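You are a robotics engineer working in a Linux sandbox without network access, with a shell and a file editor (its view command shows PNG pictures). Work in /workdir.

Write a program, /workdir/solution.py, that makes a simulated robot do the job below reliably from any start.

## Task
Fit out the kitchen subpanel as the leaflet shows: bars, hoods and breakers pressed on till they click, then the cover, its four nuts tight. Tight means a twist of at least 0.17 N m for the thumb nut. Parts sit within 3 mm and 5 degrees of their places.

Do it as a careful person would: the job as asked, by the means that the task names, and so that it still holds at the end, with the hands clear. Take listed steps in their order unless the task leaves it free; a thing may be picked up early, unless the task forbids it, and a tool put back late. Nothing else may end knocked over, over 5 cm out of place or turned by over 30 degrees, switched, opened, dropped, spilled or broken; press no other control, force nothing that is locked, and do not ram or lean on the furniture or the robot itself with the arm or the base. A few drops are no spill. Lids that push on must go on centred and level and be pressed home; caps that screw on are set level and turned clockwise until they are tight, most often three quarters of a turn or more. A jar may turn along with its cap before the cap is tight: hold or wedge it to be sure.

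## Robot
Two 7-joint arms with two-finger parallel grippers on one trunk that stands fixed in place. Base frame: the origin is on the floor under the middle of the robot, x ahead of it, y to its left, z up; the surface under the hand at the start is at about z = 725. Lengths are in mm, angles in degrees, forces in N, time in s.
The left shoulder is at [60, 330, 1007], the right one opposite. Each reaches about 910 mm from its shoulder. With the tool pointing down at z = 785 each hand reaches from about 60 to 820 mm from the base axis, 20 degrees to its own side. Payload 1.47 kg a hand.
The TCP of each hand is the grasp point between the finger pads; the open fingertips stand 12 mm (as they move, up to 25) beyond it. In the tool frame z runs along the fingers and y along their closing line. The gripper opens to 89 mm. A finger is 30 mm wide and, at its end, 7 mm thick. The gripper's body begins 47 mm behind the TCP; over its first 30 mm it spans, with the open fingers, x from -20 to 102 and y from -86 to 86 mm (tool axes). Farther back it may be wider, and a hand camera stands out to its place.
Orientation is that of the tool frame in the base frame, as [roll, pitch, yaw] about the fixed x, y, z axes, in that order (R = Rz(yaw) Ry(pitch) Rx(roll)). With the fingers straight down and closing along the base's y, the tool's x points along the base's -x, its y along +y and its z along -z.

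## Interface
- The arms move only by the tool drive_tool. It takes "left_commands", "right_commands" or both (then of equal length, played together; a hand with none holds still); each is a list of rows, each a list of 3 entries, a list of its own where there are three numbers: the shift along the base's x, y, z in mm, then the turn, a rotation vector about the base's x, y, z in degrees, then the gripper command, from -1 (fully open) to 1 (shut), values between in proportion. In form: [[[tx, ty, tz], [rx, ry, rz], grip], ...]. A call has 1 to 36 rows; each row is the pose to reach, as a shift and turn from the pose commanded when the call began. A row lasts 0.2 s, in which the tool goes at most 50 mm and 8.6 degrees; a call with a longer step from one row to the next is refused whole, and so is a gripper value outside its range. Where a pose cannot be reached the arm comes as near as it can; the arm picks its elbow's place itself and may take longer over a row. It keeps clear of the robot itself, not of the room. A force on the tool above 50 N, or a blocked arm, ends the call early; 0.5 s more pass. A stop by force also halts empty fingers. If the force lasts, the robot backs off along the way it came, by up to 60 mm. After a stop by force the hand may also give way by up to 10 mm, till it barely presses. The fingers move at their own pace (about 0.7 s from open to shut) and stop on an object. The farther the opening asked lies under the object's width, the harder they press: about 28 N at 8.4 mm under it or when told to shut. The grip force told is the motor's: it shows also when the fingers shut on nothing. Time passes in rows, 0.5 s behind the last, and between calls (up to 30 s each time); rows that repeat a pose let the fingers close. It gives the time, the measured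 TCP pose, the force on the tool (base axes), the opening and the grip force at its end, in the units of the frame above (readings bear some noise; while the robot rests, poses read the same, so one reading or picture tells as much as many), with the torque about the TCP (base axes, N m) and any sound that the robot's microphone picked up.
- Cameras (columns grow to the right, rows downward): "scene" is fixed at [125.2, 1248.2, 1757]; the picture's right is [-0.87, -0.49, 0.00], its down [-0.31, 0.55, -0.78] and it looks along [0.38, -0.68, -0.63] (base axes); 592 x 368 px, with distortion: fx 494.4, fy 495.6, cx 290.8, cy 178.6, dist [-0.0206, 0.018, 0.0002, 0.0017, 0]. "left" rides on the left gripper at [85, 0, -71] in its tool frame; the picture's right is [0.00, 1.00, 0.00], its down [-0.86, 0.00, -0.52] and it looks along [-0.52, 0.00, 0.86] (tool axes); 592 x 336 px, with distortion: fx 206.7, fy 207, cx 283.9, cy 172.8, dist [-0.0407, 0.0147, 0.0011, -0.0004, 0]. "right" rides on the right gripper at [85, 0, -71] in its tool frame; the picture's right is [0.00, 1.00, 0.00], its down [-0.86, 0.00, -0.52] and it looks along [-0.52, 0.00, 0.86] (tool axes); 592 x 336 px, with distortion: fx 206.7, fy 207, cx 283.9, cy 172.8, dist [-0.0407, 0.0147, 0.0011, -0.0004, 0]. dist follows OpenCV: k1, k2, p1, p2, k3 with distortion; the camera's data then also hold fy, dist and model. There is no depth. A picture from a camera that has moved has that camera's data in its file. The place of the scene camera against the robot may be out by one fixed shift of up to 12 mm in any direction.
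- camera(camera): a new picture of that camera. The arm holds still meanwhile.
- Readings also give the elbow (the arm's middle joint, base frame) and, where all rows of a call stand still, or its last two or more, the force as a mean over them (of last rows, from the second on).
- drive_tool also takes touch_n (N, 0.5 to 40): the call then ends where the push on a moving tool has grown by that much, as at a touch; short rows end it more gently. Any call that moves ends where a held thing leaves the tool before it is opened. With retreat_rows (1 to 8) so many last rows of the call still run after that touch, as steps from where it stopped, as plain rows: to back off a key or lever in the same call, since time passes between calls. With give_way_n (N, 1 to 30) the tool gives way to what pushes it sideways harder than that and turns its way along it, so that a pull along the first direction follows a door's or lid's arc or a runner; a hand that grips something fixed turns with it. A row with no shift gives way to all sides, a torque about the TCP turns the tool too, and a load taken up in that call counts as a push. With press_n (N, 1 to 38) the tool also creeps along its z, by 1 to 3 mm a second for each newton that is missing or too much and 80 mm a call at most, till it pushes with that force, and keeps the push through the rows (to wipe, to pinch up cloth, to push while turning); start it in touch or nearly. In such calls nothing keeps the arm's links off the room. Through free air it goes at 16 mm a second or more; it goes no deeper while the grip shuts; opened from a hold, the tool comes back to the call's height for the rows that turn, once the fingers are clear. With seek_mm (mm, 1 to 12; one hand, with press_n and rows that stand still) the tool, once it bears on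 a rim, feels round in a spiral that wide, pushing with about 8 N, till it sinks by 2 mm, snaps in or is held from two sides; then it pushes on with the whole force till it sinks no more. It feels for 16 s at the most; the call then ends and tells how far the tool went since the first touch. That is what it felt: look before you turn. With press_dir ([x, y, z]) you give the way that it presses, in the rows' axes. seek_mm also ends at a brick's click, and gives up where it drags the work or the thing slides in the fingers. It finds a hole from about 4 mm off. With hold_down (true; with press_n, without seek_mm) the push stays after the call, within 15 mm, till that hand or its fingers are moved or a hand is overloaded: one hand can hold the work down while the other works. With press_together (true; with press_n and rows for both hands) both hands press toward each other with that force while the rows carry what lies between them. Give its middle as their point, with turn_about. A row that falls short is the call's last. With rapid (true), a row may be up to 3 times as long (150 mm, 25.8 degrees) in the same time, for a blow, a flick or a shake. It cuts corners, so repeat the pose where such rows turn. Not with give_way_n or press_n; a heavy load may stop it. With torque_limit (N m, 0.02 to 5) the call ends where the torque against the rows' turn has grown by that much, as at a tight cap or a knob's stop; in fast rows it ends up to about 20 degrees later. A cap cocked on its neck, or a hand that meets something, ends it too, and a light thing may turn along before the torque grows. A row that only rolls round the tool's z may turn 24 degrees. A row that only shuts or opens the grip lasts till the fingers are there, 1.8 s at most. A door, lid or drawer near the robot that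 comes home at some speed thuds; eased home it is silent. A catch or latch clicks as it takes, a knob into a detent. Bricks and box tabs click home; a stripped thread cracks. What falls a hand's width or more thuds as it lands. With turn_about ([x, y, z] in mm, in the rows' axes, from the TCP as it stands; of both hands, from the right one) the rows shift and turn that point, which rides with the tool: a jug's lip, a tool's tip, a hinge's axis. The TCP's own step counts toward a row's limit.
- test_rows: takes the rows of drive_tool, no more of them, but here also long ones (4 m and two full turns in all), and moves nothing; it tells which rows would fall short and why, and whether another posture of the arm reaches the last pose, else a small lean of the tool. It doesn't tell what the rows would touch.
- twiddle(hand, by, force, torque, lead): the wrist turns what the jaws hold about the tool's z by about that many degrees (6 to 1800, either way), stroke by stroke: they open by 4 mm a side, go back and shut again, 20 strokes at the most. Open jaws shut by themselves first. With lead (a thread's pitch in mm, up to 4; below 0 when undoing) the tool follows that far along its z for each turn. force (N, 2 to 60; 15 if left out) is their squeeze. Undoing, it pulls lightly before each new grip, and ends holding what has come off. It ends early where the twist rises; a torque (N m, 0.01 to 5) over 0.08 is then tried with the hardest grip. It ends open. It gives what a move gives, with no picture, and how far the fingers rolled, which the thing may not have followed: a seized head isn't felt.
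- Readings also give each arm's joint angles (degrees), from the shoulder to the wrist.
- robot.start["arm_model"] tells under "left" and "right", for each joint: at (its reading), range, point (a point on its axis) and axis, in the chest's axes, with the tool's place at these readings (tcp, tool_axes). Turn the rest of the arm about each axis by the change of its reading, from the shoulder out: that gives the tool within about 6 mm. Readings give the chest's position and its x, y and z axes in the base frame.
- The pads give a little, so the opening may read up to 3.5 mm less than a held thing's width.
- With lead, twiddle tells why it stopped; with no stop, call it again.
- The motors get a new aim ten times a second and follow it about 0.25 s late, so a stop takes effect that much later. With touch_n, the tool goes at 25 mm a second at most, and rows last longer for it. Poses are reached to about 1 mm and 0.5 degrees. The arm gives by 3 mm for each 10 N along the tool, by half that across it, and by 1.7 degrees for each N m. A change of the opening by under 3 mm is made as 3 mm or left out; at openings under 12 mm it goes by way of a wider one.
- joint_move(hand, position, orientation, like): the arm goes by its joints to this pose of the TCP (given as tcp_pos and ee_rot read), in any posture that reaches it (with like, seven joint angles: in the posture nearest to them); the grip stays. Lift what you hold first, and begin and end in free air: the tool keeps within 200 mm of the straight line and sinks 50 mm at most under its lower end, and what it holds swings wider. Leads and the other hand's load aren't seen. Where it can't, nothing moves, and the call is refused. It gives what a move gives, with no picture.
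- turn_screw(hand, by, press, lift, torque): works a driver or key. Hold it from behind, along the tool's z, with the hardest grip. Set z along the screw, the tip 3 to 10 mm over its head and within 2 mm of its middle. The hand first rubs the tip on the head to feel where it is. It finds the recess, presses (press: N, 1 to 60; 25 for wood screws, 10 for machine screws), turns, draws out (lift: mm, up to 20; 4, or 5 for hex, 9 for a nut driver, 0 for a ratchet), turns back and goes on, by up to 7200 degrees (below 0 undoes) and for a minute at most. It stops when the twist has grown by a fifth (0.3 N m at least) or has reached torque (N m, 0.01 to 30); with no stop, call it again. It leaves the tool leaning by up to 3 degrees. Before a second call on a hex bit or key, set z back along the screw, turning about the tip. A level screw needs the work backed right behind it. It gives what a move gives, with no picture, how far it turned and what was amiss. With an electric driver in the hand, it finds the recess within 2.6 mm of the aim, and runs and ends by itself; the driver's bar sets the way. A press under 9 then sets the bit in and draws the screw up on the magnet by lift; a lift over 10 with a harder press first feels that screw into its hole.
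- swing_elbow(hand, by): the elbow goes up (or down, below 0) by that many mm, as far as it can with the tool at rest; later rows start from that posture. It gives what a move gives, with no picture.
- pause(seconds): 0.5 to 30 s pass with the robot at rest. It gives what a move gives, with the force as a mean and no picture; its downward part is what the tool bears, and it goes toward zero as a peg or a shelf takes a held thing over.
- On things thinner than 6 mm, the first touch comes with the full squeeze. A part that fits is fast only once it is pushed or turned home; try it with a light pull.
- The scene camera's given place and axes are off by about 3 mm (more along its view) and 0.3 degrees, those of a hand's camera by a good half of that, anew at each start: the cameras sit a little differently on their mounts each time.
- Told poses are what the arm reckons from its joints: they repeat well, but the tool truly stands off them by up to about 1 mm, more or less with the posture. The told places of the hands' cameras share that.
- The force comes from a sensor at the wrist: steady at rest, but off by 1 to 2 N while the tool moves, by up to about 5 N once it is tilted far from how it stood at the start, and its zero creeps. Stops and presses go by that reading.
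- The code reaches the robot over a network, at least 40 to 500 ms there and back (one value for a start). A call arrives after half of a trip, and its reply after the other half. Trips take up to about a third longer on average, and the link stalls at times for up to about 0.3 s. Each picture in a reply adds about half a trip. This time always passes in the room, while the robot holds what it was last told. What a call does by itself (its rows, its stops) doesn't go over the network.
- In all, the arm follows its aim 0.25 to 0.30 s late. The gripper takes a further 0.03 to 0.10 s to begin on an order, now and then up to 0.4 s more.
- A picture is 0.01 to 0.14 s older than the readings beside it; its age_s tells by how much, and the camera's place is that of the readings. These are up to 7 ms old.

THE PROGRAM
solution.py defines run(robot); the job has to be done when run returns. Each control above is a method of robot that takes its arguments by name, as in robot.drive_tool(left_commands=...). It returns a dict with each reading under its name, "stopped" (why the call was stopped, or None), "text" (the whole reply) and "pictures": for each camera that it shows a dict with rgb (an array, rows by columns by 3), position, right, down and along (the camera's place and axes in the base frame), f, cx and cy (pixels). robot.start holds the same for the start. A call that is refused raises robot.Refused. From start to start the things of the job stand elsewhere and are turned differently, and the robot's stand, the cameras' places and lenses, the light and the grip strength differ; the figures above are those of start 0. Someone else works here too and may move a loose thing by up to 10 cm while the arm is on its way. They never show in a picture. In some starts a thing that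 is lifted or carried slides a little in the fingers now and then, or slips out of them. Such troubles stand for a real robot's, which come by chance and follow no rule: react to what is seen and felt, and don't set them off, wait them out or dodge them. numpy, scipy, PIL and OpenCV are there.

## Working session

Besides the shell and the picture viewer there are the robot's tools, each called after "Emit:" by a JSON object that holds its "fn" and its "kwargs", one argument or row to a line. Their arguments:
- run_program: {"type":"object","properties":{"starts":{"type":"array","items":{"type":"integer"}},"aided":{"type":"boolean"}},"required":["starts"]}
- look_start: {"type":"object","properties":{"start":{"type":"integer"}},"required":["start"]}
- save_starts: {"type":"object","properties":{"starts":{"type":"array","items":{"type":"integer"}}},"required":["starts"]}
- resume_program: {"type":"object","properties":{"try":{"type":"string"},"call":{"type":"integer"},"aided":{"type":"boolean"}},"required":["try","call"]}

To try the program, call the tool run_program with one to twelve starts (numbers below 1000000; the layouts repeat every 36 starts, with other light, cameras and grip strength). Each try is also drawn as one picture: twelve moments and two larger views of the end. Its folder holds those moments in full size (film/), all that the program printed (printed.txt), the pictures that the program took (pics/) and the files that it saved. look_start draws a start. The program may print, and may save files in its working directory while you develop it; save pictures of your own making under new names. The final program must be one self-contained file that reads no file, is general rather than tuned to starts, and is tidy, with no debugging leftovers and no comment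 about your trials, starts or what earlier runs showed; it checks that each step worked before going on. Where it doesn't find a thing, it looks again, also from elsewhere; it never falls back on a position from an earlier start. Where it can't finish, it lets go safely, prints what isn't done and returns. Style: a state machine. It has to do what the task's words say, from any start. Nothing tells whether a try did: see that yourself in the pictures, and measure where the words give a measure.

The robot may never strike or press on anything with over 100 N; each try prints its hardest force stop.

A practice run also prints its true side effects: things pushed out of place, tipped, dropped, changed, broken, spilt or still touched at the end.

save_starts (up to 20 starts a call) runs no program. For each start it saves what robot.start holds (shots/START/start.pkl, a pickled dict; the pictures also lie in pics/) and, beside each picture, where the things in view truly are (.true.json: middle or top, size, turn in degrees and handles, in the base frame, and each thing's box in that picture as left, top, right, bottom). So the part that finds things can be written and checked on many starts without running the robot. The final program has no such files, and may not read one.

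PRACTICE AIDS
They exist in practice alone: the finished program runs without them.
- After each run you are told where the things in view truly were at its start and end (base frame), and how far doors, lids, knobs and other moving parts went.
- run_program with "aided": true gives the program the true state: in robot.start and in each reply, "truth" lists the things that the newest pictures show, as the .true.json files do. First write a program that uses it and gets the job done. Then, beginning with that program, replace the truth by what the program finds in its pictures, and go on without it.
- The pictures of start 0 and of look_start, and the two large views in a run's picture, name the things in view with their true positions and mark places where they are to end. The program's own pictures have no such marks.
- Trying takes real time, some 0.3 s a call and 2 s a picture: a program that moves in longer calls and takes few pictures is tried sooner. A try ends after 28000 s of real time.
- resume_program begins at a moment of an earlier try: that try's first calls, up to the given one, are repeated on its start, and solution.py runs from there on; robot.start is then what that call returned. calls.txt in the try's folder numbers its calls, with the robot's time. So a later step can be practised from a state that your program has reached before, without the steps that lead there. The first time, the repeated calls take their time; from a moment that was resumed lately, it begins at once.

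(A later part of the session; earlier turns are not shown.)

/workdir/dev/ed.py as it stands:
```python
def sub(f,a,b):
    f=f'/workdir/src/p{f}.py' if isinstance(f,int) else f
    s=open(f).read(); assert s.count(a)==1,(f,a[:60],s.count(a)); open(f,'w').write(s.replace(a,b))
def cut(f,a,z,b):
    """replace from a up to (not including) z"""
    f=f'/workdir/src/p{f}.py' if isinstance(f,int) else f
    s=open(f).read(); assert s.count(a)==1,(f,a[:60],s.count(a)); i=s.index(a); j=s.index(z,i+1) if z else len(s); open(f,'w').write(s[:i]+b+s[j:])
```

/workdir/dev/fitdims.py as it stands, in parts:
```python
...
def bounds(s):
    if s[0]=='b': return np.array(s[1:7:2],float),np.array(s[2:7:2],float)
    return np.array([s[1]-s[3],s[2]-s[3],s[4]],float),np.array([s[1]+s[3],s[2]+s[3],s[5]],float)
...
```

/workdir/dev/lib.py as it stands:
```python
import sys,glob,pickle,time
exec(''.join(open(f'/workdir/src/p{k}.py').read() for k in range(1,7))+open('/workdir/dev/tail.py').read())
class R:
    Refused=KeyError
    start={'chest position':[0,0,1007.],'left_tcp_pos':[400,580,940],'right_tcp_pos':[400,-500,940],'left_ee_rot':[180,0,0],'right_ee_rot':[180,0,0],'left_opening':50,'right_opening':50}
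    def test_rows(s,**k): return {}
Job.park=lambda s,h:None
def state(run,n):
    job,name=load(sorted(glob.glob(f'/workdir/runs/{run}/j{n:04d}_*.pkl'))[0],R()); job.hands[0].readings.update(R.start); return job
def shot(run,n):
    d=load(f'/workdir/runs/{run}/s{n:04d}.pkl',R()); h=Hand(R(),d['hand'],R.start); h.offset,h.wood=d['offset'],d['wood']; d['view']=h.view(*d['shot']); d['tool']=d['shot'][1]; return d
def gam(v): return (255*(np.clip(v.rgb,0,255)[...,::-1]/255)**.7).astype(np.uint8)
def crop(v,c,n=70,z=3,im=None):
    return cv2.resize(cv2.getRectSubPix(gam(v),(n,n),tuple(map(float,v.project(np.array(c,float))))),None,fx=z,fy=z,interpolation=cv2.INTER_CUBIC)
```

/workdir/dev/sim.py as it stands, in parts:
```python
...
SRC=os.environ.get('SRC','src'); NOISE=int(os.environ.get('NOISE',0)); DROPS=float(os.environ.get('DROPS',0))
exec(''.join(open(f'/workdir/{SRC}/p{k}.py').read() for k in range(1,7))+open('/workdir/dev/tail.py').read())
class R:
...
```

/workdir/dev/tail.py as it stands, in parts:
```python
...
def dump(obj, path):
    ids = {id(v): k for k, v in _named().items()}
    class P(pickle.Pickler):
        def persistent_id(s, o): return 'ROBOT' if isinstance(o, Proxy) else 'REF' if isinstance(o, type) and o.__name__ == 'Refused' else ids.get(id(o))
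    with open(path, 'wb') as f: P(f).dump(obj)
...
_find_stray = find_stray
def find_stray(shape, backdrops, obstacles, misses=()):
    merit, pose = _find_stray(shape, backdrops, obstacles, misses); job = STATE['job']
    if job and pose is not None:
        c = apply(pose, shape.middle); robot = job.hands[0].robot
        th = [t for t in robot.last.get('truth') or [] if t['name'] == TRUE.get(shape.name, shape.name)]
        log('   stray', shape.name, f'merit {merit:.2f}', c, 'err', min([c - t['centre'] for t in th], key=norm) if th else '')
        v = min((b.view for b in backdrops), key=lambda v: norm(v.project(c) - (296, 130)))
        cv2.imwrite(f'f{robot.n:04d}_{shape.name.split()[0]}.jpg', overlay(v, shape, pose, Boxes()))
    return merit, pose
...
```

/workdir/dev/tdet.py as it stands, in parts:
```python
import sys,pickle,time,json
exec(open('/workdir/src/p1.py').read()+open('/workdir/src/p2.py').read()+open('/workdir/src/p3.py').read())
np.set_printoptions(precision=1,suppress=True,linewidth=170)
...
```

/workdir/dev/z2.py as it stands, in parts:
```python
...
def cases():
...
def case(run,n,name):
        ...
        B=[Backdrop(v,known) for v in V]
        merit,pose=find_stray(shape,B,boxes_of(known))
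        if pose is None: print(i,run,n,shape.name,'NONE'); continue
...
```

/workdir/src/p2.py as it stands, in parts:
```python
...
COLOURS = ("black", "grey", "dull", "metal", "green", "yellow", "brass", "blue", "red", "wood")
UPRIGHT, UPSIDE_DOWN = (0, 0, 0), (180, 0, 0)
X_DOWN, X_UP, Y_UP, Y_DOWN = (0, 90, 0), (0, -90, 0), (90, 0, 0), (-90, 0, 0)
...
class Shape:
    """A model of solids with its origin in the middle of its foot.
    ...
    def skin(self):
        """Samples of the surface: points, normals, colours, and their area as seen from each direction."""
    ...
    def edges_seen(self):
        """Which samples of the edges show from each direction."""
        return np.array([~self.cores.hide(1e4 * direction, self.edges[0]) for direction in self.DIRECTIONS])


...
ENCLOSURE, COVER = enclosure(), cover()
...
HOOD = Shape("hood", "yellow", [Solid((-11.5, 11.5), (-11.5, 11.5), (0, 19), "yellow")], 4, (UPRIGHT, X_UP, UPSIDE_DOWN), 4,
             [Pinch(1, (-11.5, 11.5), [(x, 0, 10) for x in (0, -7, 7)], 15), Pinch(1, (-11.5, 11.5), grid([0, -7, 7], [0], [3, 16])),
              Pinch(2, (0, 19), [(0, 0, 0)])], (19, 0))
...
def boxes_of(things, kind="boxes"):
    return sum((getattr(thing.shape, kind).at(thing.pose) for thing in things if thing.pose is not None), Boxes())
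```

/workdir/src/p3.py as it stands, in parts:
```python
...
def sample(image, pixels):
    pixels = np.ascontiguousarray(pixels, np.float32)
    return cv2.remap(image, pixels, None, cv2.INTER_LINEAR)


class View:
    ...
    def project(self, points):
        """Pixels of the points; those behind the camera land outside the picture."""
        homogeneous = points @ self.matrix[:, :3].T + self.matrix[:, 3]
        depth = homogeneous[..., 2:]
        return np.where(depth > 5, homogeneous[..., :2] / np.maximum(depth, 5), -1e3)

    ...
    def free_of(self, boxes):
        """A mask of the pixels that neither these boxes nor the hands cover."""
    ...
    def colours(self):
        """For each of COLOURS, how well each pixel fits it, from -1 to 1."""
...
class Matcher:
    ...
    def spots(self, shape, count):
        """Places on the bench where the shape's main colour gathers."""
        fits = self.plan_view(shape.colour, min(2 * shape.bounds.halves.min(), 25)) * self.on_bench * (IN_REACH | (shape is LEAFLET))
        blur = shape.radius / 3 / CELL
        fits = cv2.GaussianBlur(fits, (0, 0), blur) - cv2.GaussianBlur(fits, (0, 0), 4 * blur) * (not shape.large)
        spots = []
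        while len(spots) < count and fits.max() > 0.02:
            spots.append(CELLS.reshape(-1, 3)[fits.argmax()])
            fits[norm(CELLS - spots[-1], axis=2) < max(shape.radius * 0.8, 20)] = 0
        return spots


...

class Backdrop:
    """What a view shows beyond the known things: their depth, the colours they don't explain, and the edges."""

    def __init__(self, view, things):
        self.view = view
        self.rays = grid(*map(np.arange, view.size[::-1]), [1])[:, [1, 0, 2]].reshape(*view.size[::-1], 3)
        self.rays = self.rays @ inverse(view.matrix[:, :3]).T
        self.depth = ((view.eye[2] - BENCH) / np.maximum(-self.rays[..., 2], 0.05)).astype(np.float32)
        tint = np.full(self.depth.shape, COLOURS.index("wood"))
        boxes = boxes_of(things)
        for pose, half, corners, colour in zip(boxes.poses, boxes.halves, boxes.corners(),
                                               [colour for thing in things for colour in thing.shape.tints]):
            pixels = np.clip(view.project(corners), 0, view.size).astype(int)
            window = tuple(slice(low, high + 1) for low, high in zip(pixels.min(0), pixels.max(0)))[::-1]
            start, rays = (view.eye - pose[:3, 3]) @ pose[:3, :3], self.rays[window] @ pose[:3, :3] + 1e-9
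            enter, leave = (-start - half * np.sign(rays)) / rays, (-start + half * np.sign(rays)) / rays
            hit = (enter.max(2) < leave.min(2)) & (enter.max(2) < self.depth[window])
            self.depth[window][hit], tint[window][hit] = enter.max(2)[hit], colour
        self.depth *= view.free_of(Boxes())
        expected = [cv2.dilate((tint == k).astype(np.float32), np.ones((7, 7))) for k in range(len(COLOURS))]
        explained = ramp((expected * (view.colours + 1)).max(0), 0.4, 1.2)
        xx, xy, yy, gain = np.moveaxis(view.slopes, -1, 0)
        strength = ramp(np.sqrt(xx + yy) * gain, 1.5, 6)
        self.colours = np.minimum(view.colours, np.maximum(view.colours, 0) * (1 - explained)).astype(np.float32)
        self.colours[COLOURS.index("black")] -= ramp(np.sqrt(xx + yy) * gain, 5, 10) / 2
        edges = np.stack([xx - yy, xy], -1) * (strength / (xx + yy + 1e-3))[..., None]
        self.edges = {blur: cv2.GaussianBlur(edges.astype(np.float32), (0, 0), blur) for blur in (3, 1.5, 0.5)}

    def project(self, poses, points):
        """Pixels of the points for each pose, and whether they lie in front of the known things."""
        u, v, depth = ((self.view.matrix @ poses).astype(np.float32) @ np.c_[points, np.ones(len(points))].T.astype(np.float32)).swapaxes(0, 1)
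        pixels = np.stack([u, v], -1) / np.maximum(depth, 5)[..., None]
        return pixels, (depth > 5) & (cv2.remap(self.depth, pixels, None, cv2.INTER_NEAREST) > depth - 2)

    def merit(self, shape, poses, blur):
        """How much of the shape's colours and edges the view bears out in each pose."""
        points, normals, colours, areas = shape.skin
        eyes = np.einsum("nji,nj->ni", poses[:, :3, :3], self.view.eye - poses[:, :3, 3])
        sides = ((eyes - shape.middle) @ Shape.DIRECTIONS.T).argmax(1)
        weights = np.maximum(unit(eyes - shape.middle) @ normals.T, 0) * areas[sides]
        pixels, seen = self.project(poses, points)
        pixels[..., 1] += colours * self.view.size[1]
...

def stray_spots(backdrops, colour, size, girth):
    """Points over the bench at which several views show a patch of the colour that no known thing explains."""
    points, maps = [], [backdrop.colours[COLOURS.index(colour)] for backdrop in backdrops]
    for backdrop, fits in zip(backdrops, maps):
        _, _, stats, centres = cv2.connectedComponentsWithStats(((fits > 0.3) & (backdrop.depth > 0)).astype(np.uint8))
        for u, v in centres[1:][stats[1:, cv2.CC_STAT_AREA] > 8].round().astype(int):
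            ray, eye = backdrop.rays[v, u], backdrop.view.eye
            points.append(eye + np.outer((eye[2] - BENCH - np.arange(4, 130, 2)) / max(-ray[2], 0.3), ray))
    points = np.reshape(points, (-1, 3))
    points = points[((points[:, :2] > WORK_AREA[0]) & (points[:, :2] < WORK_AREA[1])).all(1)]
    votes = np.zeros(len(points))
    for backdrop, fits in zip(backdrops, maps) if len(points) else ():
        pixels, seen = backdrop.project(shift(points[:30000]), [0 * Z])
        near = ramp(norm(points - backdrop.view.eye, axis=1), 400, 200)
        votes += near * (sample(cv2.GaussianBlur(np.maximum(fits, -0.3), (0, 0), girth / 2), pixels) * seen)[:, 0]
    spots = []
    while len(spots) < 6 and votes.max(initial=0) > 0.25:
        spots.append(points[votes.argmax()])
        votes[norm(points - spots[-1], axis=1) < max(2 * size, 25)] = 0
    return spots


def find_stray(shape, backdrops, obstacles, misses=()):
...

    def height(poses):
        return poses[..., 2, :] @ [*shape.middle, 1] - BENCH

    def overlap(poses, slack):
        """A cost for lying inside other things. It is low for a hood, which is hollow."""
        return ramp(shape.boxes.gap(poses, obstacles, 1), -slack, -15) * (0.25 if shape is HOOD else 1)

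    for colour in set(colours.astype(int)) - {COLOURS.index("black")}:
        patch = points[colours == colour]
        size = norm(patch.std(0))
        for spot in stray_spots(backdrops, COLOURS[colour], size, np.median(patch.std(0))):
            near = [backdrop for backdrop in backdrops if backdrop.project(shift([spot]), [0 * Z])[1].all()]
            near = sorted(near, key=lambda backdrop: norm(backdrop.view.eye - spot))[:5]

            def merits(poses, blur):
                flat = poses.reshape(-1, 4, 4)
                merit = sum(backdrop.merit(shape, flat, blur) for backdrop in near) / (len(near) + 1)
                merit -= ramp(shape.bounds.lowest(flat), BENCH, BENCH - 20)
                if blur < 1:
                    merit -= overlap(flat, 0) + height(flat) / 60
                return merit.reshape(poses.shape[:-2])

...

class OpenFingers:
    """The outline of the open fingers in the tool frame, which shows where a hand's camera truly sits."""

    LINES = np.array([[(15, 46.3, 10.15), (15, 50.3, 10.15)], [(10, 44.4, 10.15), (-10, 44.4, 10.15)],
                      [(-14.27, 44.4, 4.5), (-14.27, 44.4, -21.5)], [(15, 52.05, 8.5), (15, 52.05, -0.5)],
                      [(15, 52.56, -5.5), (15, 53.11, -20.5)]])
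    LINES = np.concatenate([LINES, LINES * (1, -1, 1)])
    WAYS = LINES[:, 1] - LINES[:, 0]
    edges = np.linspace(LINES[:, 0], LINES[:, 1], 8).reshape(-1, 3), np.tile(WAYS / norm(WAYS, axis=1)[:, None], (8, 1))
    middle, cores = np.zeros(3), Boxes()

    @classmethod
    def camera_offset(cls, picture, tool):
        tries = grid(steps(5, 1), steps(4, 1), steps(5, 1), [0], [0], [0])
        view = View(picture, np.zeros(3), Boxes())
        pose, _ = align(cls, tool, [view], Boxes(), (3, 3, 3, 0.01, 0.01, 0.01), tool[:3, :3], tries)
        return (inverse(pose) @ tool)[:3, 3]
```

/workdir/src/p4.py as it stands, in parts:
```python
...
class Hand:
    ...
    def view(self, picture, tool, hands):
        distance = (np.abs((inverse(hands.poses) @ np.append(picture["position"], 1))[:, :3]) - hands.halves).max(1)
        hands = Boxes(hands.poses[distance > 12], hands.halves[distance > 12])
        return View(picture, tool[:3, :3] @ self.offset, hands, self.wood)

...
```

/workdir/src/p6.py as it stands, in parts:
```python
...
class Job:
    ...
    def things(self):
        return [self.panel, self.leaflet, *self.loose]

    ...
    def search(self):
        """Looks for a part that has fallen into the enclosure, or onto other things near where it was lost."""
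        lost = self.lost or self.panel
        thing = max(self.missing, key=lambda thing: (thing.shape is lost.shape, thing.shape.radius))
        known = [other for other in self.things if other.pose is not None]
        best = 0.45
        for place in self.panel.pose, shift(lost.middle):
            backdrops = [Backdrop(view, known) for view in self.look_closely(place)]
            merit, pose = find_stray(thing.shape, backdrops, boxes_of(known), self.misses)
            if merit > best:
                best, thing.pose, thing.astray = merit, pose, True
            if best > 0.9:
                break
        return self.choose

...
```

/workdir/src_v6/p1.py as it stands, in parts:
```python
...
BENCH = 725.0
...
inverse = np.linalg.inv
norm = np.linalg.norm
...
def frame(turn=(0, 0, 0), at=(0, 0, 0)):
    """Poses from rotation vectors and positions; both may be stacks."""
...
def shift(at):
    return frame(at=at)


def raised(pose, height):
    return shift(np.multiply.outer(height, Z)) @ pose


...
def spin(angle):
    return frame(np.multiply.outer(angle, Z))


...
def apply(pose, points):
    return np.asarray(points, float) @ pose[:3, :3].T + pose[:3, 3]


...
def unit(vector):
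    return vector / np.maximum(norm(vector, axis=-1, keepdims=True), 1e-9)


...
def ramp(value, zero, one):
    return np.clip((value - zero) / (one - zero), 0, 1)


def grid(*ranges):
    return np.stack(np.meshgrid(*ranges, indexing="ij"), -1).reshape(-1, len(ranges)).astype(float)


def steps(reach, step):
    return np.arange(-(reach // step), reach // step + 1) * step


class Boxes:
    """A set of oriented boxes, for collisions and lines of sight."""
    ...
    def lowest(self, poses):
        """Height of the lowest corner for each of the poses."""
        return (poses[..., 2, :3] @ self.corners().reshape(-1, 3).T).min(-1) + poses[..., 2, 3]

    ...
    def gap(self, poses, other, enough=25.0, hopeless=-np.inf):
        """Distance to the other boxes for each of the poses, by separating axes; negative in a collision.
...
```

View /tmp/m.png

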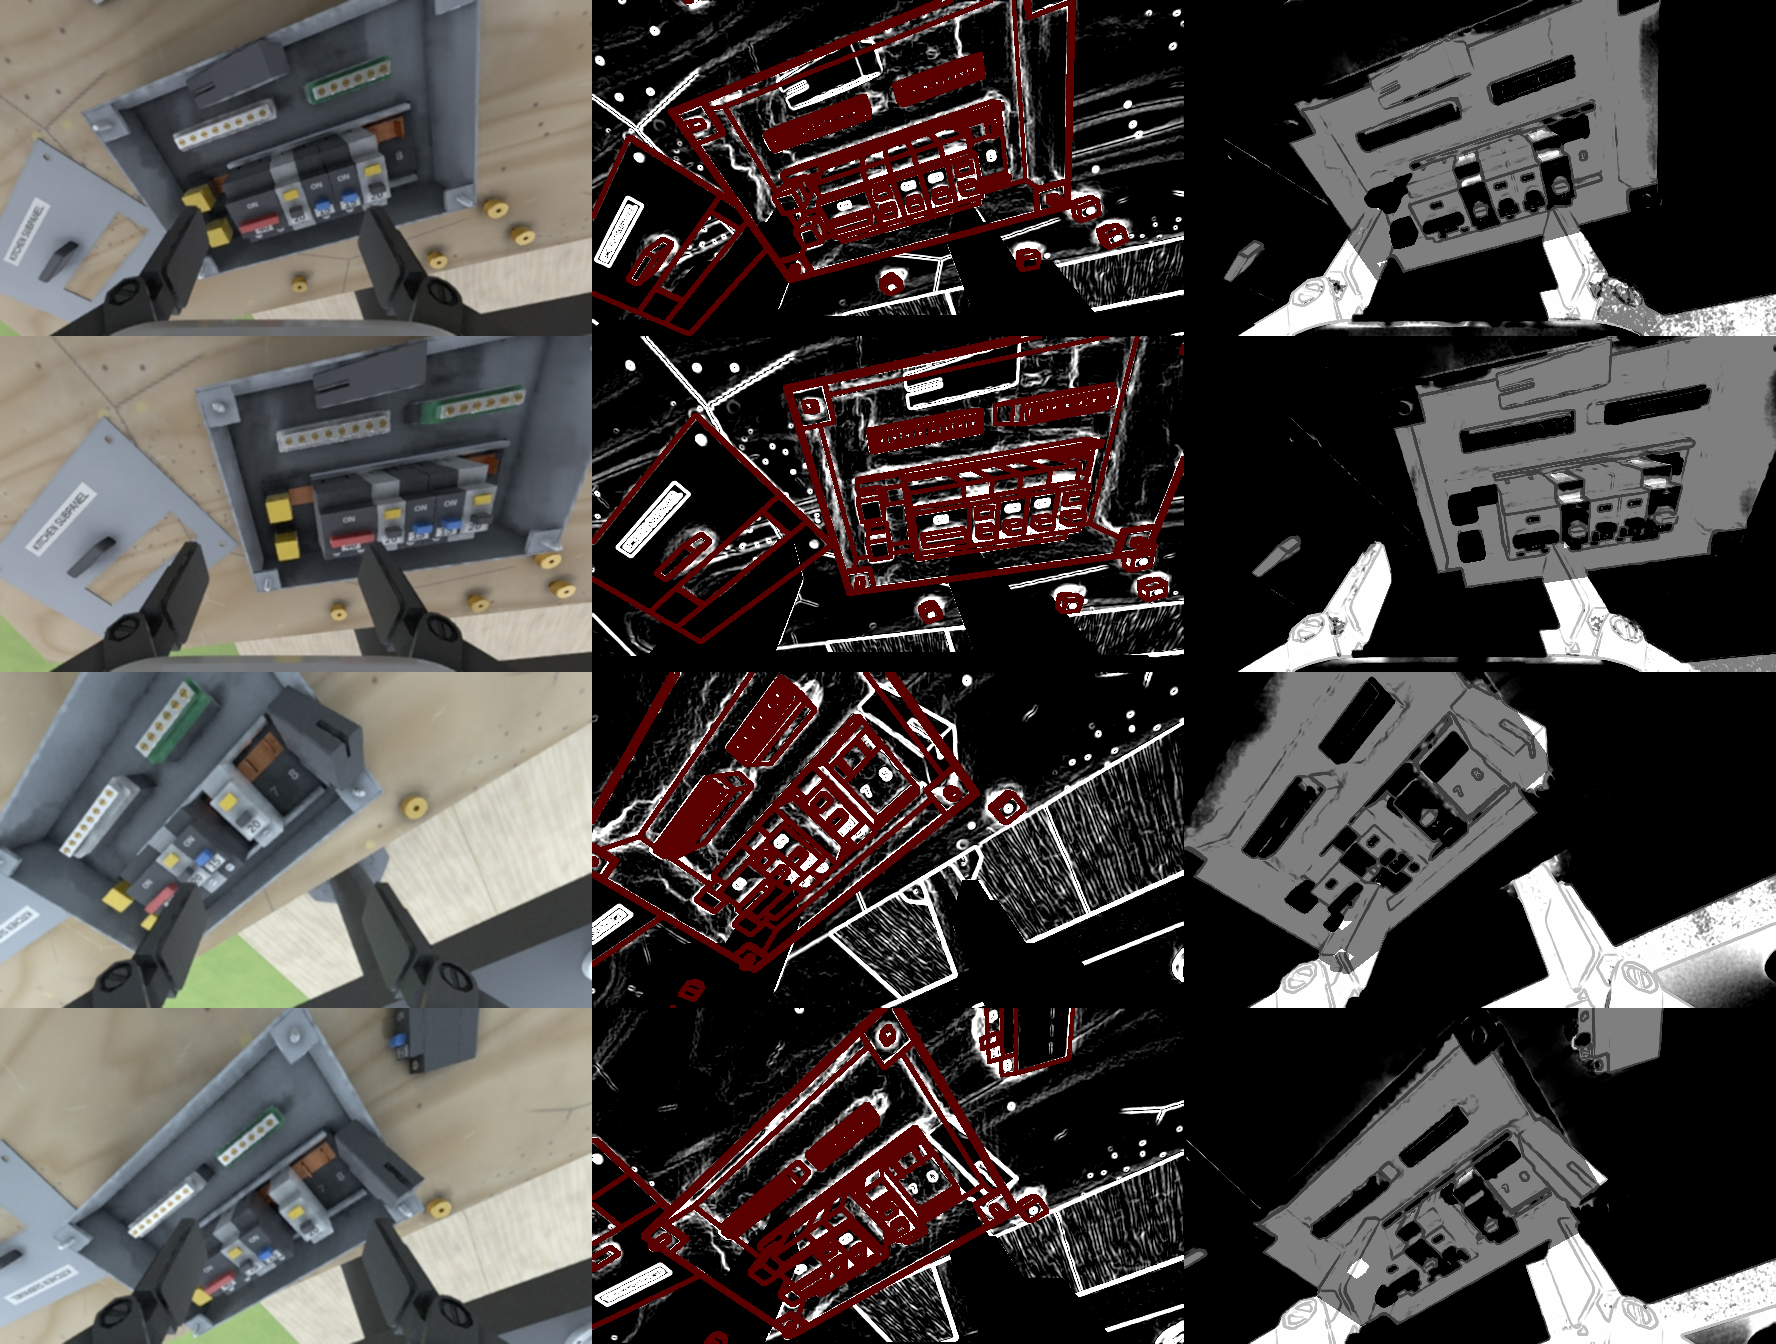

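```bash
cd /workdir && export OMP_NUM_THREADS=1 OPENBLAS_NUM_THREADS=1; cp -r src src_v7; BL="25 26 29 32 39 41 58 60 70 72 75 77 78 82 84 87 88 94 95 96 99 107 109 110 111"; (python3 dev/z2.py old1 $(seq 0 2 113) > /tmp/o1.txt 2>&1) & (python3 dev/z2.py old2 $(seq 1 2 113) > /tmp/o2.txt 2>&1); wait; sort -n /tmp/o[12].txt > /tmp/stray_old.txt; grep -E "single|double" /tmp/stray_old.txt
```

```text
Still running in the background as job /tmp/bash_jobs.1000/f4c1a20bc6e7 (pid 13101).
```

```bash
cd /workdir; cat /tmp/bash_jobs.1000/f4c1a20bc6e7/rc 2>/dev/null; wc -l /tmp/o[12].txt; pgrep -af z2.py; cat /tmp/bash_jobs.1000/f4c1a20bc6e7/stdout
```

```text
0
  57 /tmp/o1.txt
  57 /tmp/o2.txt
 114 total
0 191 199 single b m 0.81 24s [ 0.1 -1.7  1.2] tilt 48 49 gap -0.0
5 1921 125 double b m 0.88 33s [ 0.5 -0.5  0.5] tilt 30 30 gap -0.7
7 1921 215 single b m 0.70 22s [ 0.5 -0.3  0.3] tilt 18 20 gap -0.5
13 196 91 double b m 0.98 35s [ 0.5 -0.3  0. ] tilt 18 18 gap -0.9
15 196 145 single b m 0.92 21s [0.1 0.6 1.1] tilt 91 90 gap 0.0
16 198 92 double b m 0.83 33s [-0.6  0.4 -0.9] tilt 48 47 gap -3.3
18 198 147 single b m 0.74 18s [-1.3  0.8 -0.2] tilt 138 138 gap -0.4
19 199 124 double b m 0.80 38s [-0.1 -0.6  0.2] tilt 21 21 gap -1.6
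21 199 179 single b m 0.81 16s [ 0.6 -0.9  1.4] tilt 90 90 gap -0.0
25 2017 89 double b m 0.62 39s [-5.  -0.8  1.2] tilt 16 8 gap -1.9
26 2017 298 single b m 0.90 24s [-0.8 -1.  -0.7] tilt 67 67 gap -0.9
29 21103 415 single b m 0.77 22s [629.  154.  783.2] tilt 15 None gap -1.0
32 025_start117 586 single breaker NONE
39 281 135 double b m 1.03 42s [-0.2 -0.4 -0.2] tilt 20 20 gap -0.8
41 281 411 single b m 0.94 23s [ 0.8 -0.5 -0.2] tilt 99 99 gap -0.8
58 285 90 double b m 0.77 40s [-0.1  0.   0. ] tilt 57 57 gap -0.1
60 285 564 single b m 0.65 22s [-0.4 -0.2 -0.3] tilt 96 96 gap 0.1
70 289 90 double b m 0.93 31s [ 0.4 -0.2  0.8] tilt 39 39 gap -1.0
72 289 365 single b m 0.86 19s [-0.3 -1.4  0.8] tilt 44 43 gap -0.6
75 2950 555 single b m 0.72 26s [0.4 1.8 1.1] tilt 18 18 gap -0.3
77 2951 212 double b m 1.10 44s [-0.6  0.5  1. ] tilt 4 5 gap 0.0
78 2951 437 single b m 0.80 23s [0.1 1.1 0.9] tilt 90 89 gap 0.0
82 2952 583 single b m 0.93 28s [0.6 2.5 1.5] tilt 90 90 gap 0.7
84 2953 512 single b m 1.16 27s [-0.3  0.2 -0.6] tilt 38 37 gap -1.0
87 2954 344 single b m 0.75 31s [-0.3  1.1  1.7] tilt 70 71 gap -0.2
88 2954 466 single b m 0.74 24s [1.8 0.6 1.7] tilt 95 94 gap 0.1
94 3048 447 single b m 0.03 19s [49.6 38.1 27.1] tilt 156 0 gap 0.4
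95 030_start48 693 single breaker NONE
96 3052 595 single b m 0.67 31s [-0.   2.2  1.7] tilt 109 108 gap 0.2
99 3053 750 single b m 1.14 27s [-0.3  0.  -0.2] tilt 37 37 gap -0.9
107 3060 247 double b m 0.52 47s [-17.3  -0.3   6. ] tilt 15 0 gap -0.8
109 3064 380 single b m 0.75 21s [0.3 1.4 1. ] tilt 131 131 gap 0.0
110 3064 456 single b m 0.05 21s [45.1 13.2 43.8] tilt 97 0 gap 0.6
111 3065 386 single b m 0.49 25s [-0.2 -0.5 -0.2] tilt 118 118 gap -0.6
```

```bash
cd /workdir && PYTHONPATH=dev python3 - <<'EOF'
from ed import *
cut(3,'class Backdrop:','    def project(self, poses, points):','''class Backdrop:
    """What a view shows beyond the known things: their depth, the colours they don't explain, and the edges.

    hints: where a stray part of each colour may lie. A black one shows in the dark enclosure by its edges only.
    """

    def __init__(self, view, things):
        self.view = view
        self.rays = grid(*map(np.arange, view.size[::-1]), [1])[:, [1, 0, 2]].reshape(*view.size[::-1], 3)
        self.rays = self.rays @ inverse(view.matrix[:, :3]).T
        self.depth = ((view.eye[2] - BENCH) / np.maximum(-self.rays[..., 2], 0.05)).astype(np.float32)
        faces, boxes = np.full(self.depth.shape, -1, np.int16), boxes_of(things)
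        for k, (pose, half, corners) in enumerate(zip(boxes.poses, boxes.halves, boxes.corners())):
            pixels = np.clip(view.project(corners), 0, view.size).astype(int)
            window = tuple(slice(low, high + 1) for low, high in zip(pixels.min(0), pixels.max(0)))[::-1]
            start, rays = (view.eye - pose[:3, 3]) @ pose[:3, :3], self.rays[window] @ pose[:3, :3] + 1e-9
            enter, leave = (-start - half * np.sign(rays)) / rays, (-start + half * np.sign(rays)) / rays
            hit = (enter.max(2) < leave.min(2)) & (enter.max(2) < self.depth[window])
            self.depth[window][hit], faces[window][hit] = enter.max(2)[hit], 3 * k + enter.argmax(2)[hit]
        self.depth *= view.free_of(Boxes())
        tint = np.array([colour for thing in things for colour in thing.shape.tints] + [COLOURS.index("wood")])[faces // 3]
        expected = [cv2.dilate((tint == k).astype(np.float32), np.ones((7, 7))) for k in range(len(COLOURS))]
        explained = ramp((expected * (view.colours + 1)).max(0), 0.4, 1.2)
        xx, xy, yy, gain = np.moveaxis(view.slopes, -1, 0)
        strength = ramp(np.sqrt(xx + yy) * gain, 1.5, 6)
        self.colours = np.minimum(view.colours, np.maximum(view.colours, 0) * (1 - explained)).astype(np.float32)
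        self.hints = self.colours.copy()
        strange = strength * (cv2.morphologyEx(faces, cv2.MORPH_GRADIENT, np.ones((7, 7))) == 0) * (self.depth > 0)
        self.hints[BLACK] = 3 * cv2.GaussianBlur(strange * (cv2.blur(view.colours[BLACK], (7, 7)) > 0), (0, 0), 5)
        self.colours[BLACK] -= ramp(np.sqrt(xx + yy) * gain, 5, 10) / 2
        edges = np.stack([xx - yy, xy], -1) * (strength / (xx + yy + 1e-3))[..., None]
        self.edges = {blur: cv2.GaussianBlur(edges.astype(np.float32), (0, 0), blur) for blur in (3, 1.5, 0.5)}

''')
sub(3,"points, maps = [], [backdrop.colours[COLOURS.index(colour)] for backdrop in backdrops]","points, maps = [], [backdrop.hints[colour] for backdrop in backdrops]")
sub(3,'''    for colour in set(colours.astype(int)) - {COLOURS.index("black")}:''','''    for colour in set(colours.astype(int)):''')
sub(3,"stray_spots(backdrops, COLOURS[colour], size,","stray_spots(backdrops, colour, size,")
sub(2,'''UPRIGHT, UPSIDE_DOWN =''','''BLACK = COLOURS.index("black")
UPRIGHT, UPSIDE_DOWN =''')
EOF
cat > dev/z6.py <<'EOF'
exec(open('/workdir/dev/z2.py').read().split("if __name__")[0])
C=cases()
for i in map(int,sys.argv[1:]):
    job,shape,V,th=case(*C[i]); known=[t for t in job.things if t.pose is not None]
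    if not th: continue
    t=max(th,key=lambda t:t['tilt']); B=[Backdrop(v,known) for v in V]
    patch=shape.skin[0][shape.skin[2]==0]; size=norm(patch.std(0))
    S=stray_spots(B,0,size,np.median(patch.std(0))); d=[norm(s-t['centre']) for s in S]
    print(i,shape.name[:6],np.round(d),S and np.round(S[np.argmin(d)]-t['centre']),flush=True)
EOF
export OMP_NUM_THREADS=1 OPENBLAS_NUM_THREADS=1; (timeout 400 python3 dev/z6.py 94 95 110 0 5 7 13 15 16 18 19 21 25 26 > /tmp/a.txt 2>&1) & timeout 400 python3 dev/z6.py 39 41 58 60 70 72 75 78 82 87 88 96 107 109 111 > /tmp/b.txt 2>&1; wait; cat /tmp/a.txt /tmp/b.txt
```

```text
94 single [124. 129. 200.  55. 118. 184.] [-11. -27.  47.]
95 single [128. 123.  56. 201. 118. 140.] [-11. -29.  47.]
110 single [196. 133.  30. 262.  83. 161.] [-4. 29. -8.]
0 single [111.  38. 159. 202. 102.  89.] [-37.  -2. -10.]
5 double [279. 195. 127.  44. 181.  86.] [ 42. -11. -10.]
7 single [106.  47. 165.  92. 193. 273.] [-45.  12.   5.]
13 double [ 51. 122.  70. 128. 111.  59.] [-15.  44. -22.]
15 single [ 85.  33. 115.  38. 104. 128.] [ 3. 32.  8.]
16 double [ 94.  87.  46. 131. 210. 157.] [-45.  -1.  -6.]
18 single [ 47.  88. 100.  93. 160. 203.] [ 29. -34.  15.]
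19 double [152.  76. 103. 187.  87.  93.] [-47.  51.  30.]
21 single [ 53.  40.  93. 109.  62. 102.] [ 37. -15.   2.]
25 double [ 65. 141.  41. 111.  84. 205.] [-39. -11.   7.]
26 single [ 56.  62.  20.  88. 126.  93.] [ 6.  2. 19.]
39 double [186.  80.  85. 127. 195. 139.] [67. 44. -7.]
41 single [ 45. 124.  91.  31. 122. 191.] [21. 23. -4.]
58 double [ 40.  70. 108. 167. 118. 101.] [-32.  -1.  24.]
60 single [127. 188. 254. 112. 178. 257.] [-103.   44.   -2.]
70 double [ 79.  53. 132.  96.  46.  89.] [ -3. -17. -42.]
72 single [ 48.  33. 112. 109. 160.  84.] [ 10.  -1. -31.]
75 single [189. 115.  21. 294. 246. 245.] [ 2. 11. 18.]
78 single [113.  96. 139.  83. 140.  67.] [-53. -34. -22.]
82 single [ 88. 109. 112.  33. 180.  79.] [ 25. -22.   0.]
87 single [ 43. 165. 275. 107.  71. 146.] [-15. -40. -10.]
88 single [114.  38. 183. 189.  73. 225.] [-13.  26.  24.]
96 single [ 93. 103. 157. 145.  46.  52.] [17. 39. 19.]
107 double [ 36. 117.  54. 182.  82. 118.] [ 15. -23.  23.]
109 single [196. 133. 260.  37.  84. 242.] [-20.  31.   3.]
111 single [ 89. 155. 135. 125. 141. 136.] [-88.  13.  13.]
```

```bash
cd /workdir && cp src_v7/p3.py src/p3.py && PYTHONPATH=dev python3 - <<'EOF'
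from ed import *
cut(3,'class Backdrop:','def stray_spots','''class Backdrop:
    """What a view shows beyond the known things: their depth, the colours they don't explain, and the edges."""

    def __init__(self, view, things):
        self.view = view
        self.rays = grid(*map(np.arange, view.size[::-1]), [1])[:, [1, 0, 2]].reshape(*view.size[::-1], 3)
        self.rays = self.rays @ inverse(view.matrix[:, :3]).T
        self.depth = ((view.eye[2] - BENCH) / np.maximum(-self.rays[..., 2], 0.05)).astype(np.float32)
        faces, boxes = np.full(self.depth.shape, -1, np.int16), boxes_of(things)
        for k, (pose, half, corners) in enumerate(zip(boxes.poses, boxes.halves, boxes.corners())):
            pixels = np.clip(view.project(corners), 0, view.size).astype(int)
            window = tuple(slice(low, high + 1) for low, high in zip(pixels.min(0), pixels.max(0)))[::-1]
            start, rays = (view.eye - pose[:3, 3]) @ pose[:3, :3], self.rays[window] @ pose[:3, :3] + 1e-9
            enter, leave = (-start - half * np.sign(rays)) / rays, (-start + half * np.sign(rays)) / rays
            hit = (enter.max(2) < leave.min(2)) & (enter.max(2) < self.depth[window])
            self.depth[window][hit], faces[window][hit] = enter.max(2)[hit], 3 * k + enter.argmax(2)[hit]
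        self.depth *= view.free_of(Boxes())
        tint = np.array([colour for thing in things for colour in thing.shape.tints] + [COLOURS.index("wood")])[faces // 3]
        expected = [cv2.dilate((tint == k).astype(np.float32), np.ones((7, 7))) for k in range(len(COLOURS))]
        explained = ramp((expected * (view.colours + 1)).max(0), 0.4, 1.2)
        xx, xy, yy, gain = np.moveaxis(view.slopes, -1, 0)
        strength = ramp(np.sqrt(xx + yy) * gain, 1.5, 6)
        self.colours = np.minimum(view.colours, np.maximum(view.colours, 0) * (1 - explained)).astype(np.float32)
        self.colours[BLACK] -= ramp(np.sqrt(xx + yy) * gain, 5, 10) / 2
        edges = (np.stack([xx - yy, xy], -1) * (strength / (xx + yy + 1e-3))[..., None]).astype(np.float32)
        self.edges = {blur: cv2.GaussianBlur(edges, (0, 0), blur) for blur in (3, 1.5, 0.5)}
        plain = cv2.morphologyEx(faces, cv2.MORPH_GRADIENT, np.ones((5, 5))) == 0
        dark = cv2.dilate(view.colours[BLACK], np.ones((5, 5))) > 0
        self.strange_edges = cv2.GaussianBlur(edges * (plain & dark)[..., None], (0, 0), 3)

    def project(self, poses, points):
        """Pixels of the points for each pose, and whether they lie in front of the known things."""
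        points = np.c_[points, np.ones(len(points))].T.astype(np.float32)
        u, v, depth = ((self.view.matrix @ poses).astype(np.float32) @ points).swapaxes(0, 1)
        pixels = np.stack([u, v], -1) / np.maximum(depth, 5)[..., None]
        return pixels, (depth > 5) & (cv2.remap(self.depth, pixels, None, cv2.INTER_NEAREST) > depth - 2)

    def sides(self, shape, poses):
        """From where the shape is seen in each pose, and the nearest of its directions."""
        eyes = unit(np.einsum("nji,nj->ni", poses[:, :3, :3], self.view.eye - poses[:, :3, 3]) - shape.middle)
        return eyes, (eyes @ Shape.DIRECTIONS.T).argmax(1)

    def colours_met(self, shape, poses):
        """How much of the shape's colours the view bears out in each pose."""
        (points, normals, colours, areas), (eyes, sides) = shape.skin, self.sides(shape, poses)
        weights = np.maximum(eyes @ normals.T, 0) * areas[sides]
        pixels, seen = self.project(poses, points)
        pixels[..., 1] += colours * self.view.size[1]
        return (sample(self.colours.reshape(-1, self.view.size[0]), pixels) * seen * weights).sum(1) / weights.sum(1)

    def edges_met(self, shape, poses, edges, stride=2):
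        """The same for the shape's edges, on a map of edges."""
        points, directions = (part[::stride] for part in shape.edges)
        pixels, seen = self.project(poses, points)
        x, y = np.moveaxis(self.project(poses, points + directions)[0] - pixels, -1, 0)
        found, shown = sample(edges, pixels), shape.edges_seen[self.sides(shape, poses)[1], ::stride]
        met = (found[..., 0] * (y * y - x * x) - found[..., 1] * 2 * x * y) / (x * x + y * y + 0.05)
        return (met * seen * shown).sum(1) / shown.sum(1)


def peaks(points, votes, apart, least):
    """Up to six of the points with the most votes, well apart."""
    spots = []
    while len(spots) < 6 and votes.max(initial=0) > least:
        spots.append(points[votes.argmax()])
        votes[norm(points - spots[-1], axis=1) < apart] = 0
    return spots


def dark_spots(shape, backdrops, place):
    """Points round a place at which a black part, which shows in the enclosure by its edges only, may lie."""
    random, middles, votes = np.random.default_rng(0), [], []
    for _ in range(NB):
        turns = Rotation.random(5000, random).as_rotvec(degrees=True)
        poses = place @ frame(turns, random.uniform((-150, -95, 15), (150, 95, 80), (5000, 3))) @ shift(-shape.middle)
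        middles.append(poses[:, :3] @ [*shape.middle, 1])
        votes.append(sum(backdrop.edges_met(shape, poses, backdrop.strange_edges, 7) for backdrop in backdrops))
    return peaks(np.concatenate(middles), np.concatenate(votes), 25, 0.1)


''')
sub(3,"points, maps = [], [backdrop.colours[COLOURS.index(colour)] for backdrop in backdrops]","points, maps = [], [backdrop.colours[colour] for backdrop in backdrops]")
sub(3,"stray_spots(backdrops, COLOURS[colour], size,","stray_spots(backdrops, colour, size,")
sub(3,'''    spots = []
    while len(spots) < 6 and votes.max(initial=0) > 0.25:
        spots.append(points[votes.argmax()])
        votes[norm(points - spots[-1], axis=1) < max(2 * size, 25)] = 0
    return spots
''','''    return peaks(points, votes, max(2 * size, 25), 0.25)
''')
sub(3,'''                merit = sum(backdrop.merit(shape, flat, blur) for backdrop in near) / (len(near) + 1)
''','''                merit = sum(backdrop.colours_met(shape, flat) + 2 * backdrop.edges_met(shape, flat, backdrop.edges[blur])
                            for backdrop in near) / (len(near) + 1)
''')
EOF
cat > dev/z6.py <<'EOF'
exec(open('/workdir/dev/z2.py').read().split("if __name__")[0])
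C=cases(); NB=40
for i in map(int,sys.argv[1:]):
    job,shape,V,th=case(*C[i]); known=[t for t in job.things if t.pose is not None]
    if not th: continue
    t=max(th,key=lambda t:t['tilt']); B=[Backdrop(v,known) for v in V]; t0=time.time()
    S=dark_spots(shape,B,job.panel.pose); d=[norm(s-t['centre']) for s in S]
    print(i,shape.name[:6],np.round(d),S and np.round(S[np.argmin(d)]-t['centre']),round(time.time()-t0),flush=True)
EOF
export OMP_NUM_THREADS=1 OPENBLAS_NUM_THREADS=1; (timeout 500 python3 dev/z6.py 94 95 110 0 5 7 13 15 16 18 19 21 25 26 > /tmp/a.txt 2>&1) & timeout 500 python3 dev/z6.py 39 41 58 60 70 72 75 78 82 87 88 96 107 109 111 > /tmp/b.txt 2>&1; wait; cat /tmp/a.txt /tmp/b.txt
```

```text
94 single [ 16. 143. 189.  53.  41.  38.] [ 0. 15. -4.] 3
95 single [ 16. 143.  38.  53. 128. 136.] [ 1. 15. -4.] 3
110 single [118. 219. 244. 248. 193. 109.] [ 92.  52. -25.] 2
0 single [178. 233. 286.  10. 217. 259.] [ 3.  1. -9.] 2
5 double [138. 245. 235. 143. 253. 129.] [103. -48. -60.] 4
7 single [130. 154. 129. 140. 204. 158.] [-16. 127. -14.] 2
13 double [109.  98.  18. 122.  91. 136.] [-11.   4. -13.] 3
15 single [ 85.  10.  95. 148. 103. 126.] [10.  2.  1.] 2
16 double [226. 251.  95. 176. 141.  84.] [ 38. -61. -43.] 3
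18 single [ 13. 165. 161.  76.  13. 175.] [ 1.  4. 12.] 2
19 double [ 93.  92. 111. 243.  92.   9.] [-1. -9.  0.] 3
21 single [98. 67. 77.  6. 55. 97.] [-4.  4.  2.] 2
25 double [  6.  39. 113.  97.  32.  98.] [-2.  5. -1.] 3
26 single [140. 153. 166. 140. 180.  95.] [-14.  93. -14.] 2
39 double [ 15.  94. 110. 116. 155. 195.] [ -1.  -3. -15.] 3
41 single [  8.  88.  55. 130. 125.  42.] [-3. -3. -7.] 3
58 double [128. 101.  90. 139.  65. 102.] [ 23.  59. -17.] 3
60 single [ 76.  94.  65.   7. 185.  92.] [6. 2. 3.] 2
70 double [108.  79.   5.  88. 115. 101.] [ 2. -2. -5.] 3
72 single [193. 201. 139. 191. 229. 197.] [ -37. -126.  -44.] 3
75 single [119. 211. 204. 170. 146. 286.] [-11. 116.  22.] 3
78 single [ 58.  88.  69. 112.  14. 133.] [-13.  -2.  -4.] 3
82 single [123. 104. 138. 184.  88. 110.] [-51.  72.  -5.] 2
87 single [241. 270. 157.  13. 192. 228.] [ 3. -9. 10.] 2
88 single [191. 204. 116. 190. 114. 141.] [ 90.  68. -21.] 2
96 single [125.  68.  99. 146. 116. 148.] [ 26. -62.   3.] 2
107 double [ 14. 145.  27.  19. 173.  34.] [  8.   3. -11.] 3
109 single [118. 219. 205. 136. 193. 155.] [ 64.  95. -28.] 2
111 single [107. 165. 145.  57.  89. 153.] [-7. 56.  5.] 2
```

```bash
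cd /workdir && PYTHONPATH=dev python3 - <<'EOF'
from ed import *
cut(3,'def peaks(','def stray_spots','')
sub(3,'''    return peaks(points, votes, max(2 * size, 25), 0.25)
''','''    spots = []
    while len(spots) < 6 and votes.max(initial=0) > 0.25:
        spots.append(points[votes.argmax()])
        votes[norm(points - spots[-1], axis=1) < max(2 * size, 25)] = 0
    return spots
''')
cut(3,'def find_stray(','class OpenFingers','''def stray_guesses(shape, backdrops, place, random):
    """Yields spots at which a stray part may lie, each with poses to start from.

    A black part may show in the dark enclosure by its edges only, so it is tried all round the place as well.
    """
    def scattered(count, middles, pivot):
        turns = Rotation.random(count, random).as_rotvec(degrees=True) * (0.06 if shape is COVER else 1)
        return frame(turns, middles) @ spin(random.uniform(0, 360, count)) @ shift(-pivot)

    points, _, colours, _ = shape.skin
    colours = np.where(colours == COLOURS.index("metal"), COLOURS.index("grey"), colours)
    for colour in set(colours.astype(int)) - {BLACK}:
        patch = points[colours == colour]
        size = norm(patch.std(0))
        for spot in stray_spots(backdrops, colour, size, np.median(patch.std(0))):
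            yield spot, scattered(4000, spot + random.normal(0, size / 4, (4000, 3)), patch.mean(0))
    for spot in apply(place, grid(steps(120, 60), steps(65, 65), [70])) if shape.colour == "black" else ():
        poses = scattered(30000, spot + random.uniform((-35, -35, -55), (35, 35, 10), (30000, 3)), shape.middle)
        votes = sum(backdrop.edges_met(shape, poses, backdrop.strange_edges, 7) for backdrop in backdrops)
        yield spot, poses[np.argsort(-votes)[:150]]


def find_stray(shape, backdrops, obstacles, place, misses=()):
    """The likeliest pose of a part that fell onto other things and lies there at any angle, with its merit.

    A pose counts for less if nothing bears it, or if the fingers have tried that place in vain (misses).
    """
    def height(poses):
        return poses[..., 2, :] @ [*shape.middle, 1] - BENCH

    def overlap(poses, slack):
        """A cost for lying inside other things. It is low for a hood, which is hollow."""
        return ramp(shape.boxes.gap(poses, obstacles, 1), -slack, -15) * (0.25 if shape is HOOD else 1)

    def merits(poses, blur):
        flat = poses.reshape(-1, 4, 4)
        merit = sum(backdrop.colours_met(shape, flat) + 2 * backdrop.edges_met(shape, flat, backdrop.edges[blur])
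                    for backdrop in near) / (len(near) + 1) - ramp(shape.bounds.lowest(flat), BENCH, BENCH - 20)
        if blur < 1:
            merit -= overlap(flat, 0) + height(flat) / 60
        return merit.reshape(poses.shape[:-2])

    random, best = np.random.default_rng(0), (0, None)
    stages = [(60, 3, 20), (20, 3, 10)] * (shape is COVER) + [(100, 3, 5), (40, 1.5, 2.5), (10, 0.5, 1.5), (3, 0.5, 0.8)]
    for spot, poses in stray_guesses(shape, backdrops, place, random):
        near = [backdrop for backdrop in backdrops if backdrop.project(shift([spot]), [0 * Z])[1].all()]
        near = sorted(near, key=lambda backdrop: norm(backdrop.view.eye - spot))[:5]
        poses = poses[np.argsort(-merits(poses, 3))]
        for count, blur, reach in stages:
            poses = poses[:count]
            for _ in range(5):
                moves = random.normal(0, reach, (len(poses), 1200 // len(poses), 6)) * np.repeat([0.6, 40 / shape.radius], 3)
                moves[:, 0] = 0
                tries = poses[:, None] @ frame(moves[..., 3:], shape.middle + moves[..., :3]) @ shift(-shape.middle)
                merit = merits(tries, blur)
                poses, merit = tries[np.arange(len(poses)), merit.argmax(1)], merit.max(1)
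            merit -= overlap(poses, 3) / 2
            poses, merit = poses[np.argsort(-merit)], merit.max()
        sunk = raised(poses[0], -12)
        afloat = min(shape.boxes.gap(sunk, obstacles)[0], shape.bounds.lowest(sunk) - BENCH)
        merit += height(poses[0]) / 60 - ramp(afloat, -3, 3)
        merit -= 0.2 * sum(norm(apply(poses[0], shape.middle) - miss) < 25 for miss in misses)
        best = max(best, (merit, poses[0]), key=lambda entry: entry[0])
    return best


''')
sub(6,"find_stray(thing.shape, backdrops, boxes_of(known), self.misses)","find_stray(thing.shape, backdrops, boxes_of(known), place, self.misses)")
sub('dev/tail.py',"def find_stray(shape, backdrops, obstacles, misses=()):\n    merit, pose = _find_stray(shape, backdrops, obstacles, misses)","def find_stray(shape, backdrops, obstacles, place, misses=()):\n    merit, pose = _find_stray(shape, backdrops, obstacles, place, misses)")
sub('dev/z2.py',"find_stray(shape,B,boxes_of(known))","find_stray(shape,B,boxes_of(known),job.panel.pose)")
EOF
export OMP_NUM_THREADS=1 OPENBLAS_NUM_THREADS=1; (timeout 550 python3 dev/z2.py n1 94 110 32 0 107 18 > /tmp/a.txt 2>&1) & timeout 550 python3 dev/z2.py n2 95 111 25 60 96 109 > /tmp/b.txt 2>&1; wait; cat /tmp/a.txt /tmp/b.txt
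```

```text
94 3048 447 single b m 0.60 63s [ 65.9 -38.   -3.4] tilt 155 0 gap 0.3
110 3064 456 single b m 0.80 60s [0.5 0.6 1.3] tilt 134 134 gap -0.1
32 25117 586 single b m 0.58 60s [731.6 163.7 774.4] tilt 165 None gap 3.5
0 191 199 single b m 0.78 55s [ 0.4 -1.8  1.5] tilt 48 49 gap 0.0
107 3060 247 double b m 0.58 75s [102.  -49.5  32.1] tilt 172 0 gap 0.0
18 198 147 single b m 0.75 44s [-1.1  0.9 -0.4] tilt 138 138 gap -0.5
95 3048 693 single b m 0.55 63s [0.2 5.1 1.6] tilt 176 159 gap 0.0
111 3065 386 single b m 0.56 67s [ 21.5  72.  -20.3] tilt 164 118 gap 1.6
25 2017 89 double b m 0.62 87s [-5.  -0.8  1.3] tilt 16 8 gap -1.8
60 285 564 single b m 0.71 51s [18.9 79.4  5.3] tilt 163 96 gap 1.6
96 3052 595 single b m 0.68 54s [ 26.8 -77.  -18.8] tilt 158 108 gap 0.2
109 3064 380 single b m 0.81 45s [0.4 1.6 1.1] tilt 131 131 gap 0.0
```

```bash
cd /workdir && cat > dev/z7.py <<'EOF'
# caches the end poses of every spot of the stray finder for the black cases
exec(open('/workdir/dev/z2.py').read().split("if __name__")[0])
src=open('/workdir/src/p3.py').read(); src=src[src.index('def find_stray'):src.index('class OpenFingers')].replace("        best = max(best,","        ALL.append((merit,poses[0],spot,height(poses[0])/60-ramp(afloat,-3,3)))\n        best = max(best,"); exec(src)
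C=cases(); os.makedirs('/tmp/cand',exist_ok=True)
for i in map(int,sys.argv[1:]):
    job,shape,V,th=case(*C[i]); known=[t for t in job.things if t.pose is not None]; B=[Backdrop(v,known) for v in V]; ALL=[]
    find_stray(shape,B,boxes_of(known),job.panel.pose); pickle.dump(ALL,open(f'/tmp/cand/{i}.pkl','wb')); print(i,flush=True)
EOF
export OMP_NUM_THREADS=1 OPENBLAS_NUM_THREADS=1; (python3 dev/z7.py 94 95 110 0 5 7 13 15 16 18 19 21 25 26 29 32 39 > /tmp/a.txt 2>&1) & python3 dev/z7.py 41 58 60 70 72 75 77 78 82 84 87 88 96 99 107 109 111 > /tmp/b.txt 2>&1; wait; cat /tmp/a.txt /tmp/b.txt | tr '\n' ' '
```

```text
Still running in the background as job /tmp/bash_jobs.1000/090d6825cd20 (pid 13374).
```

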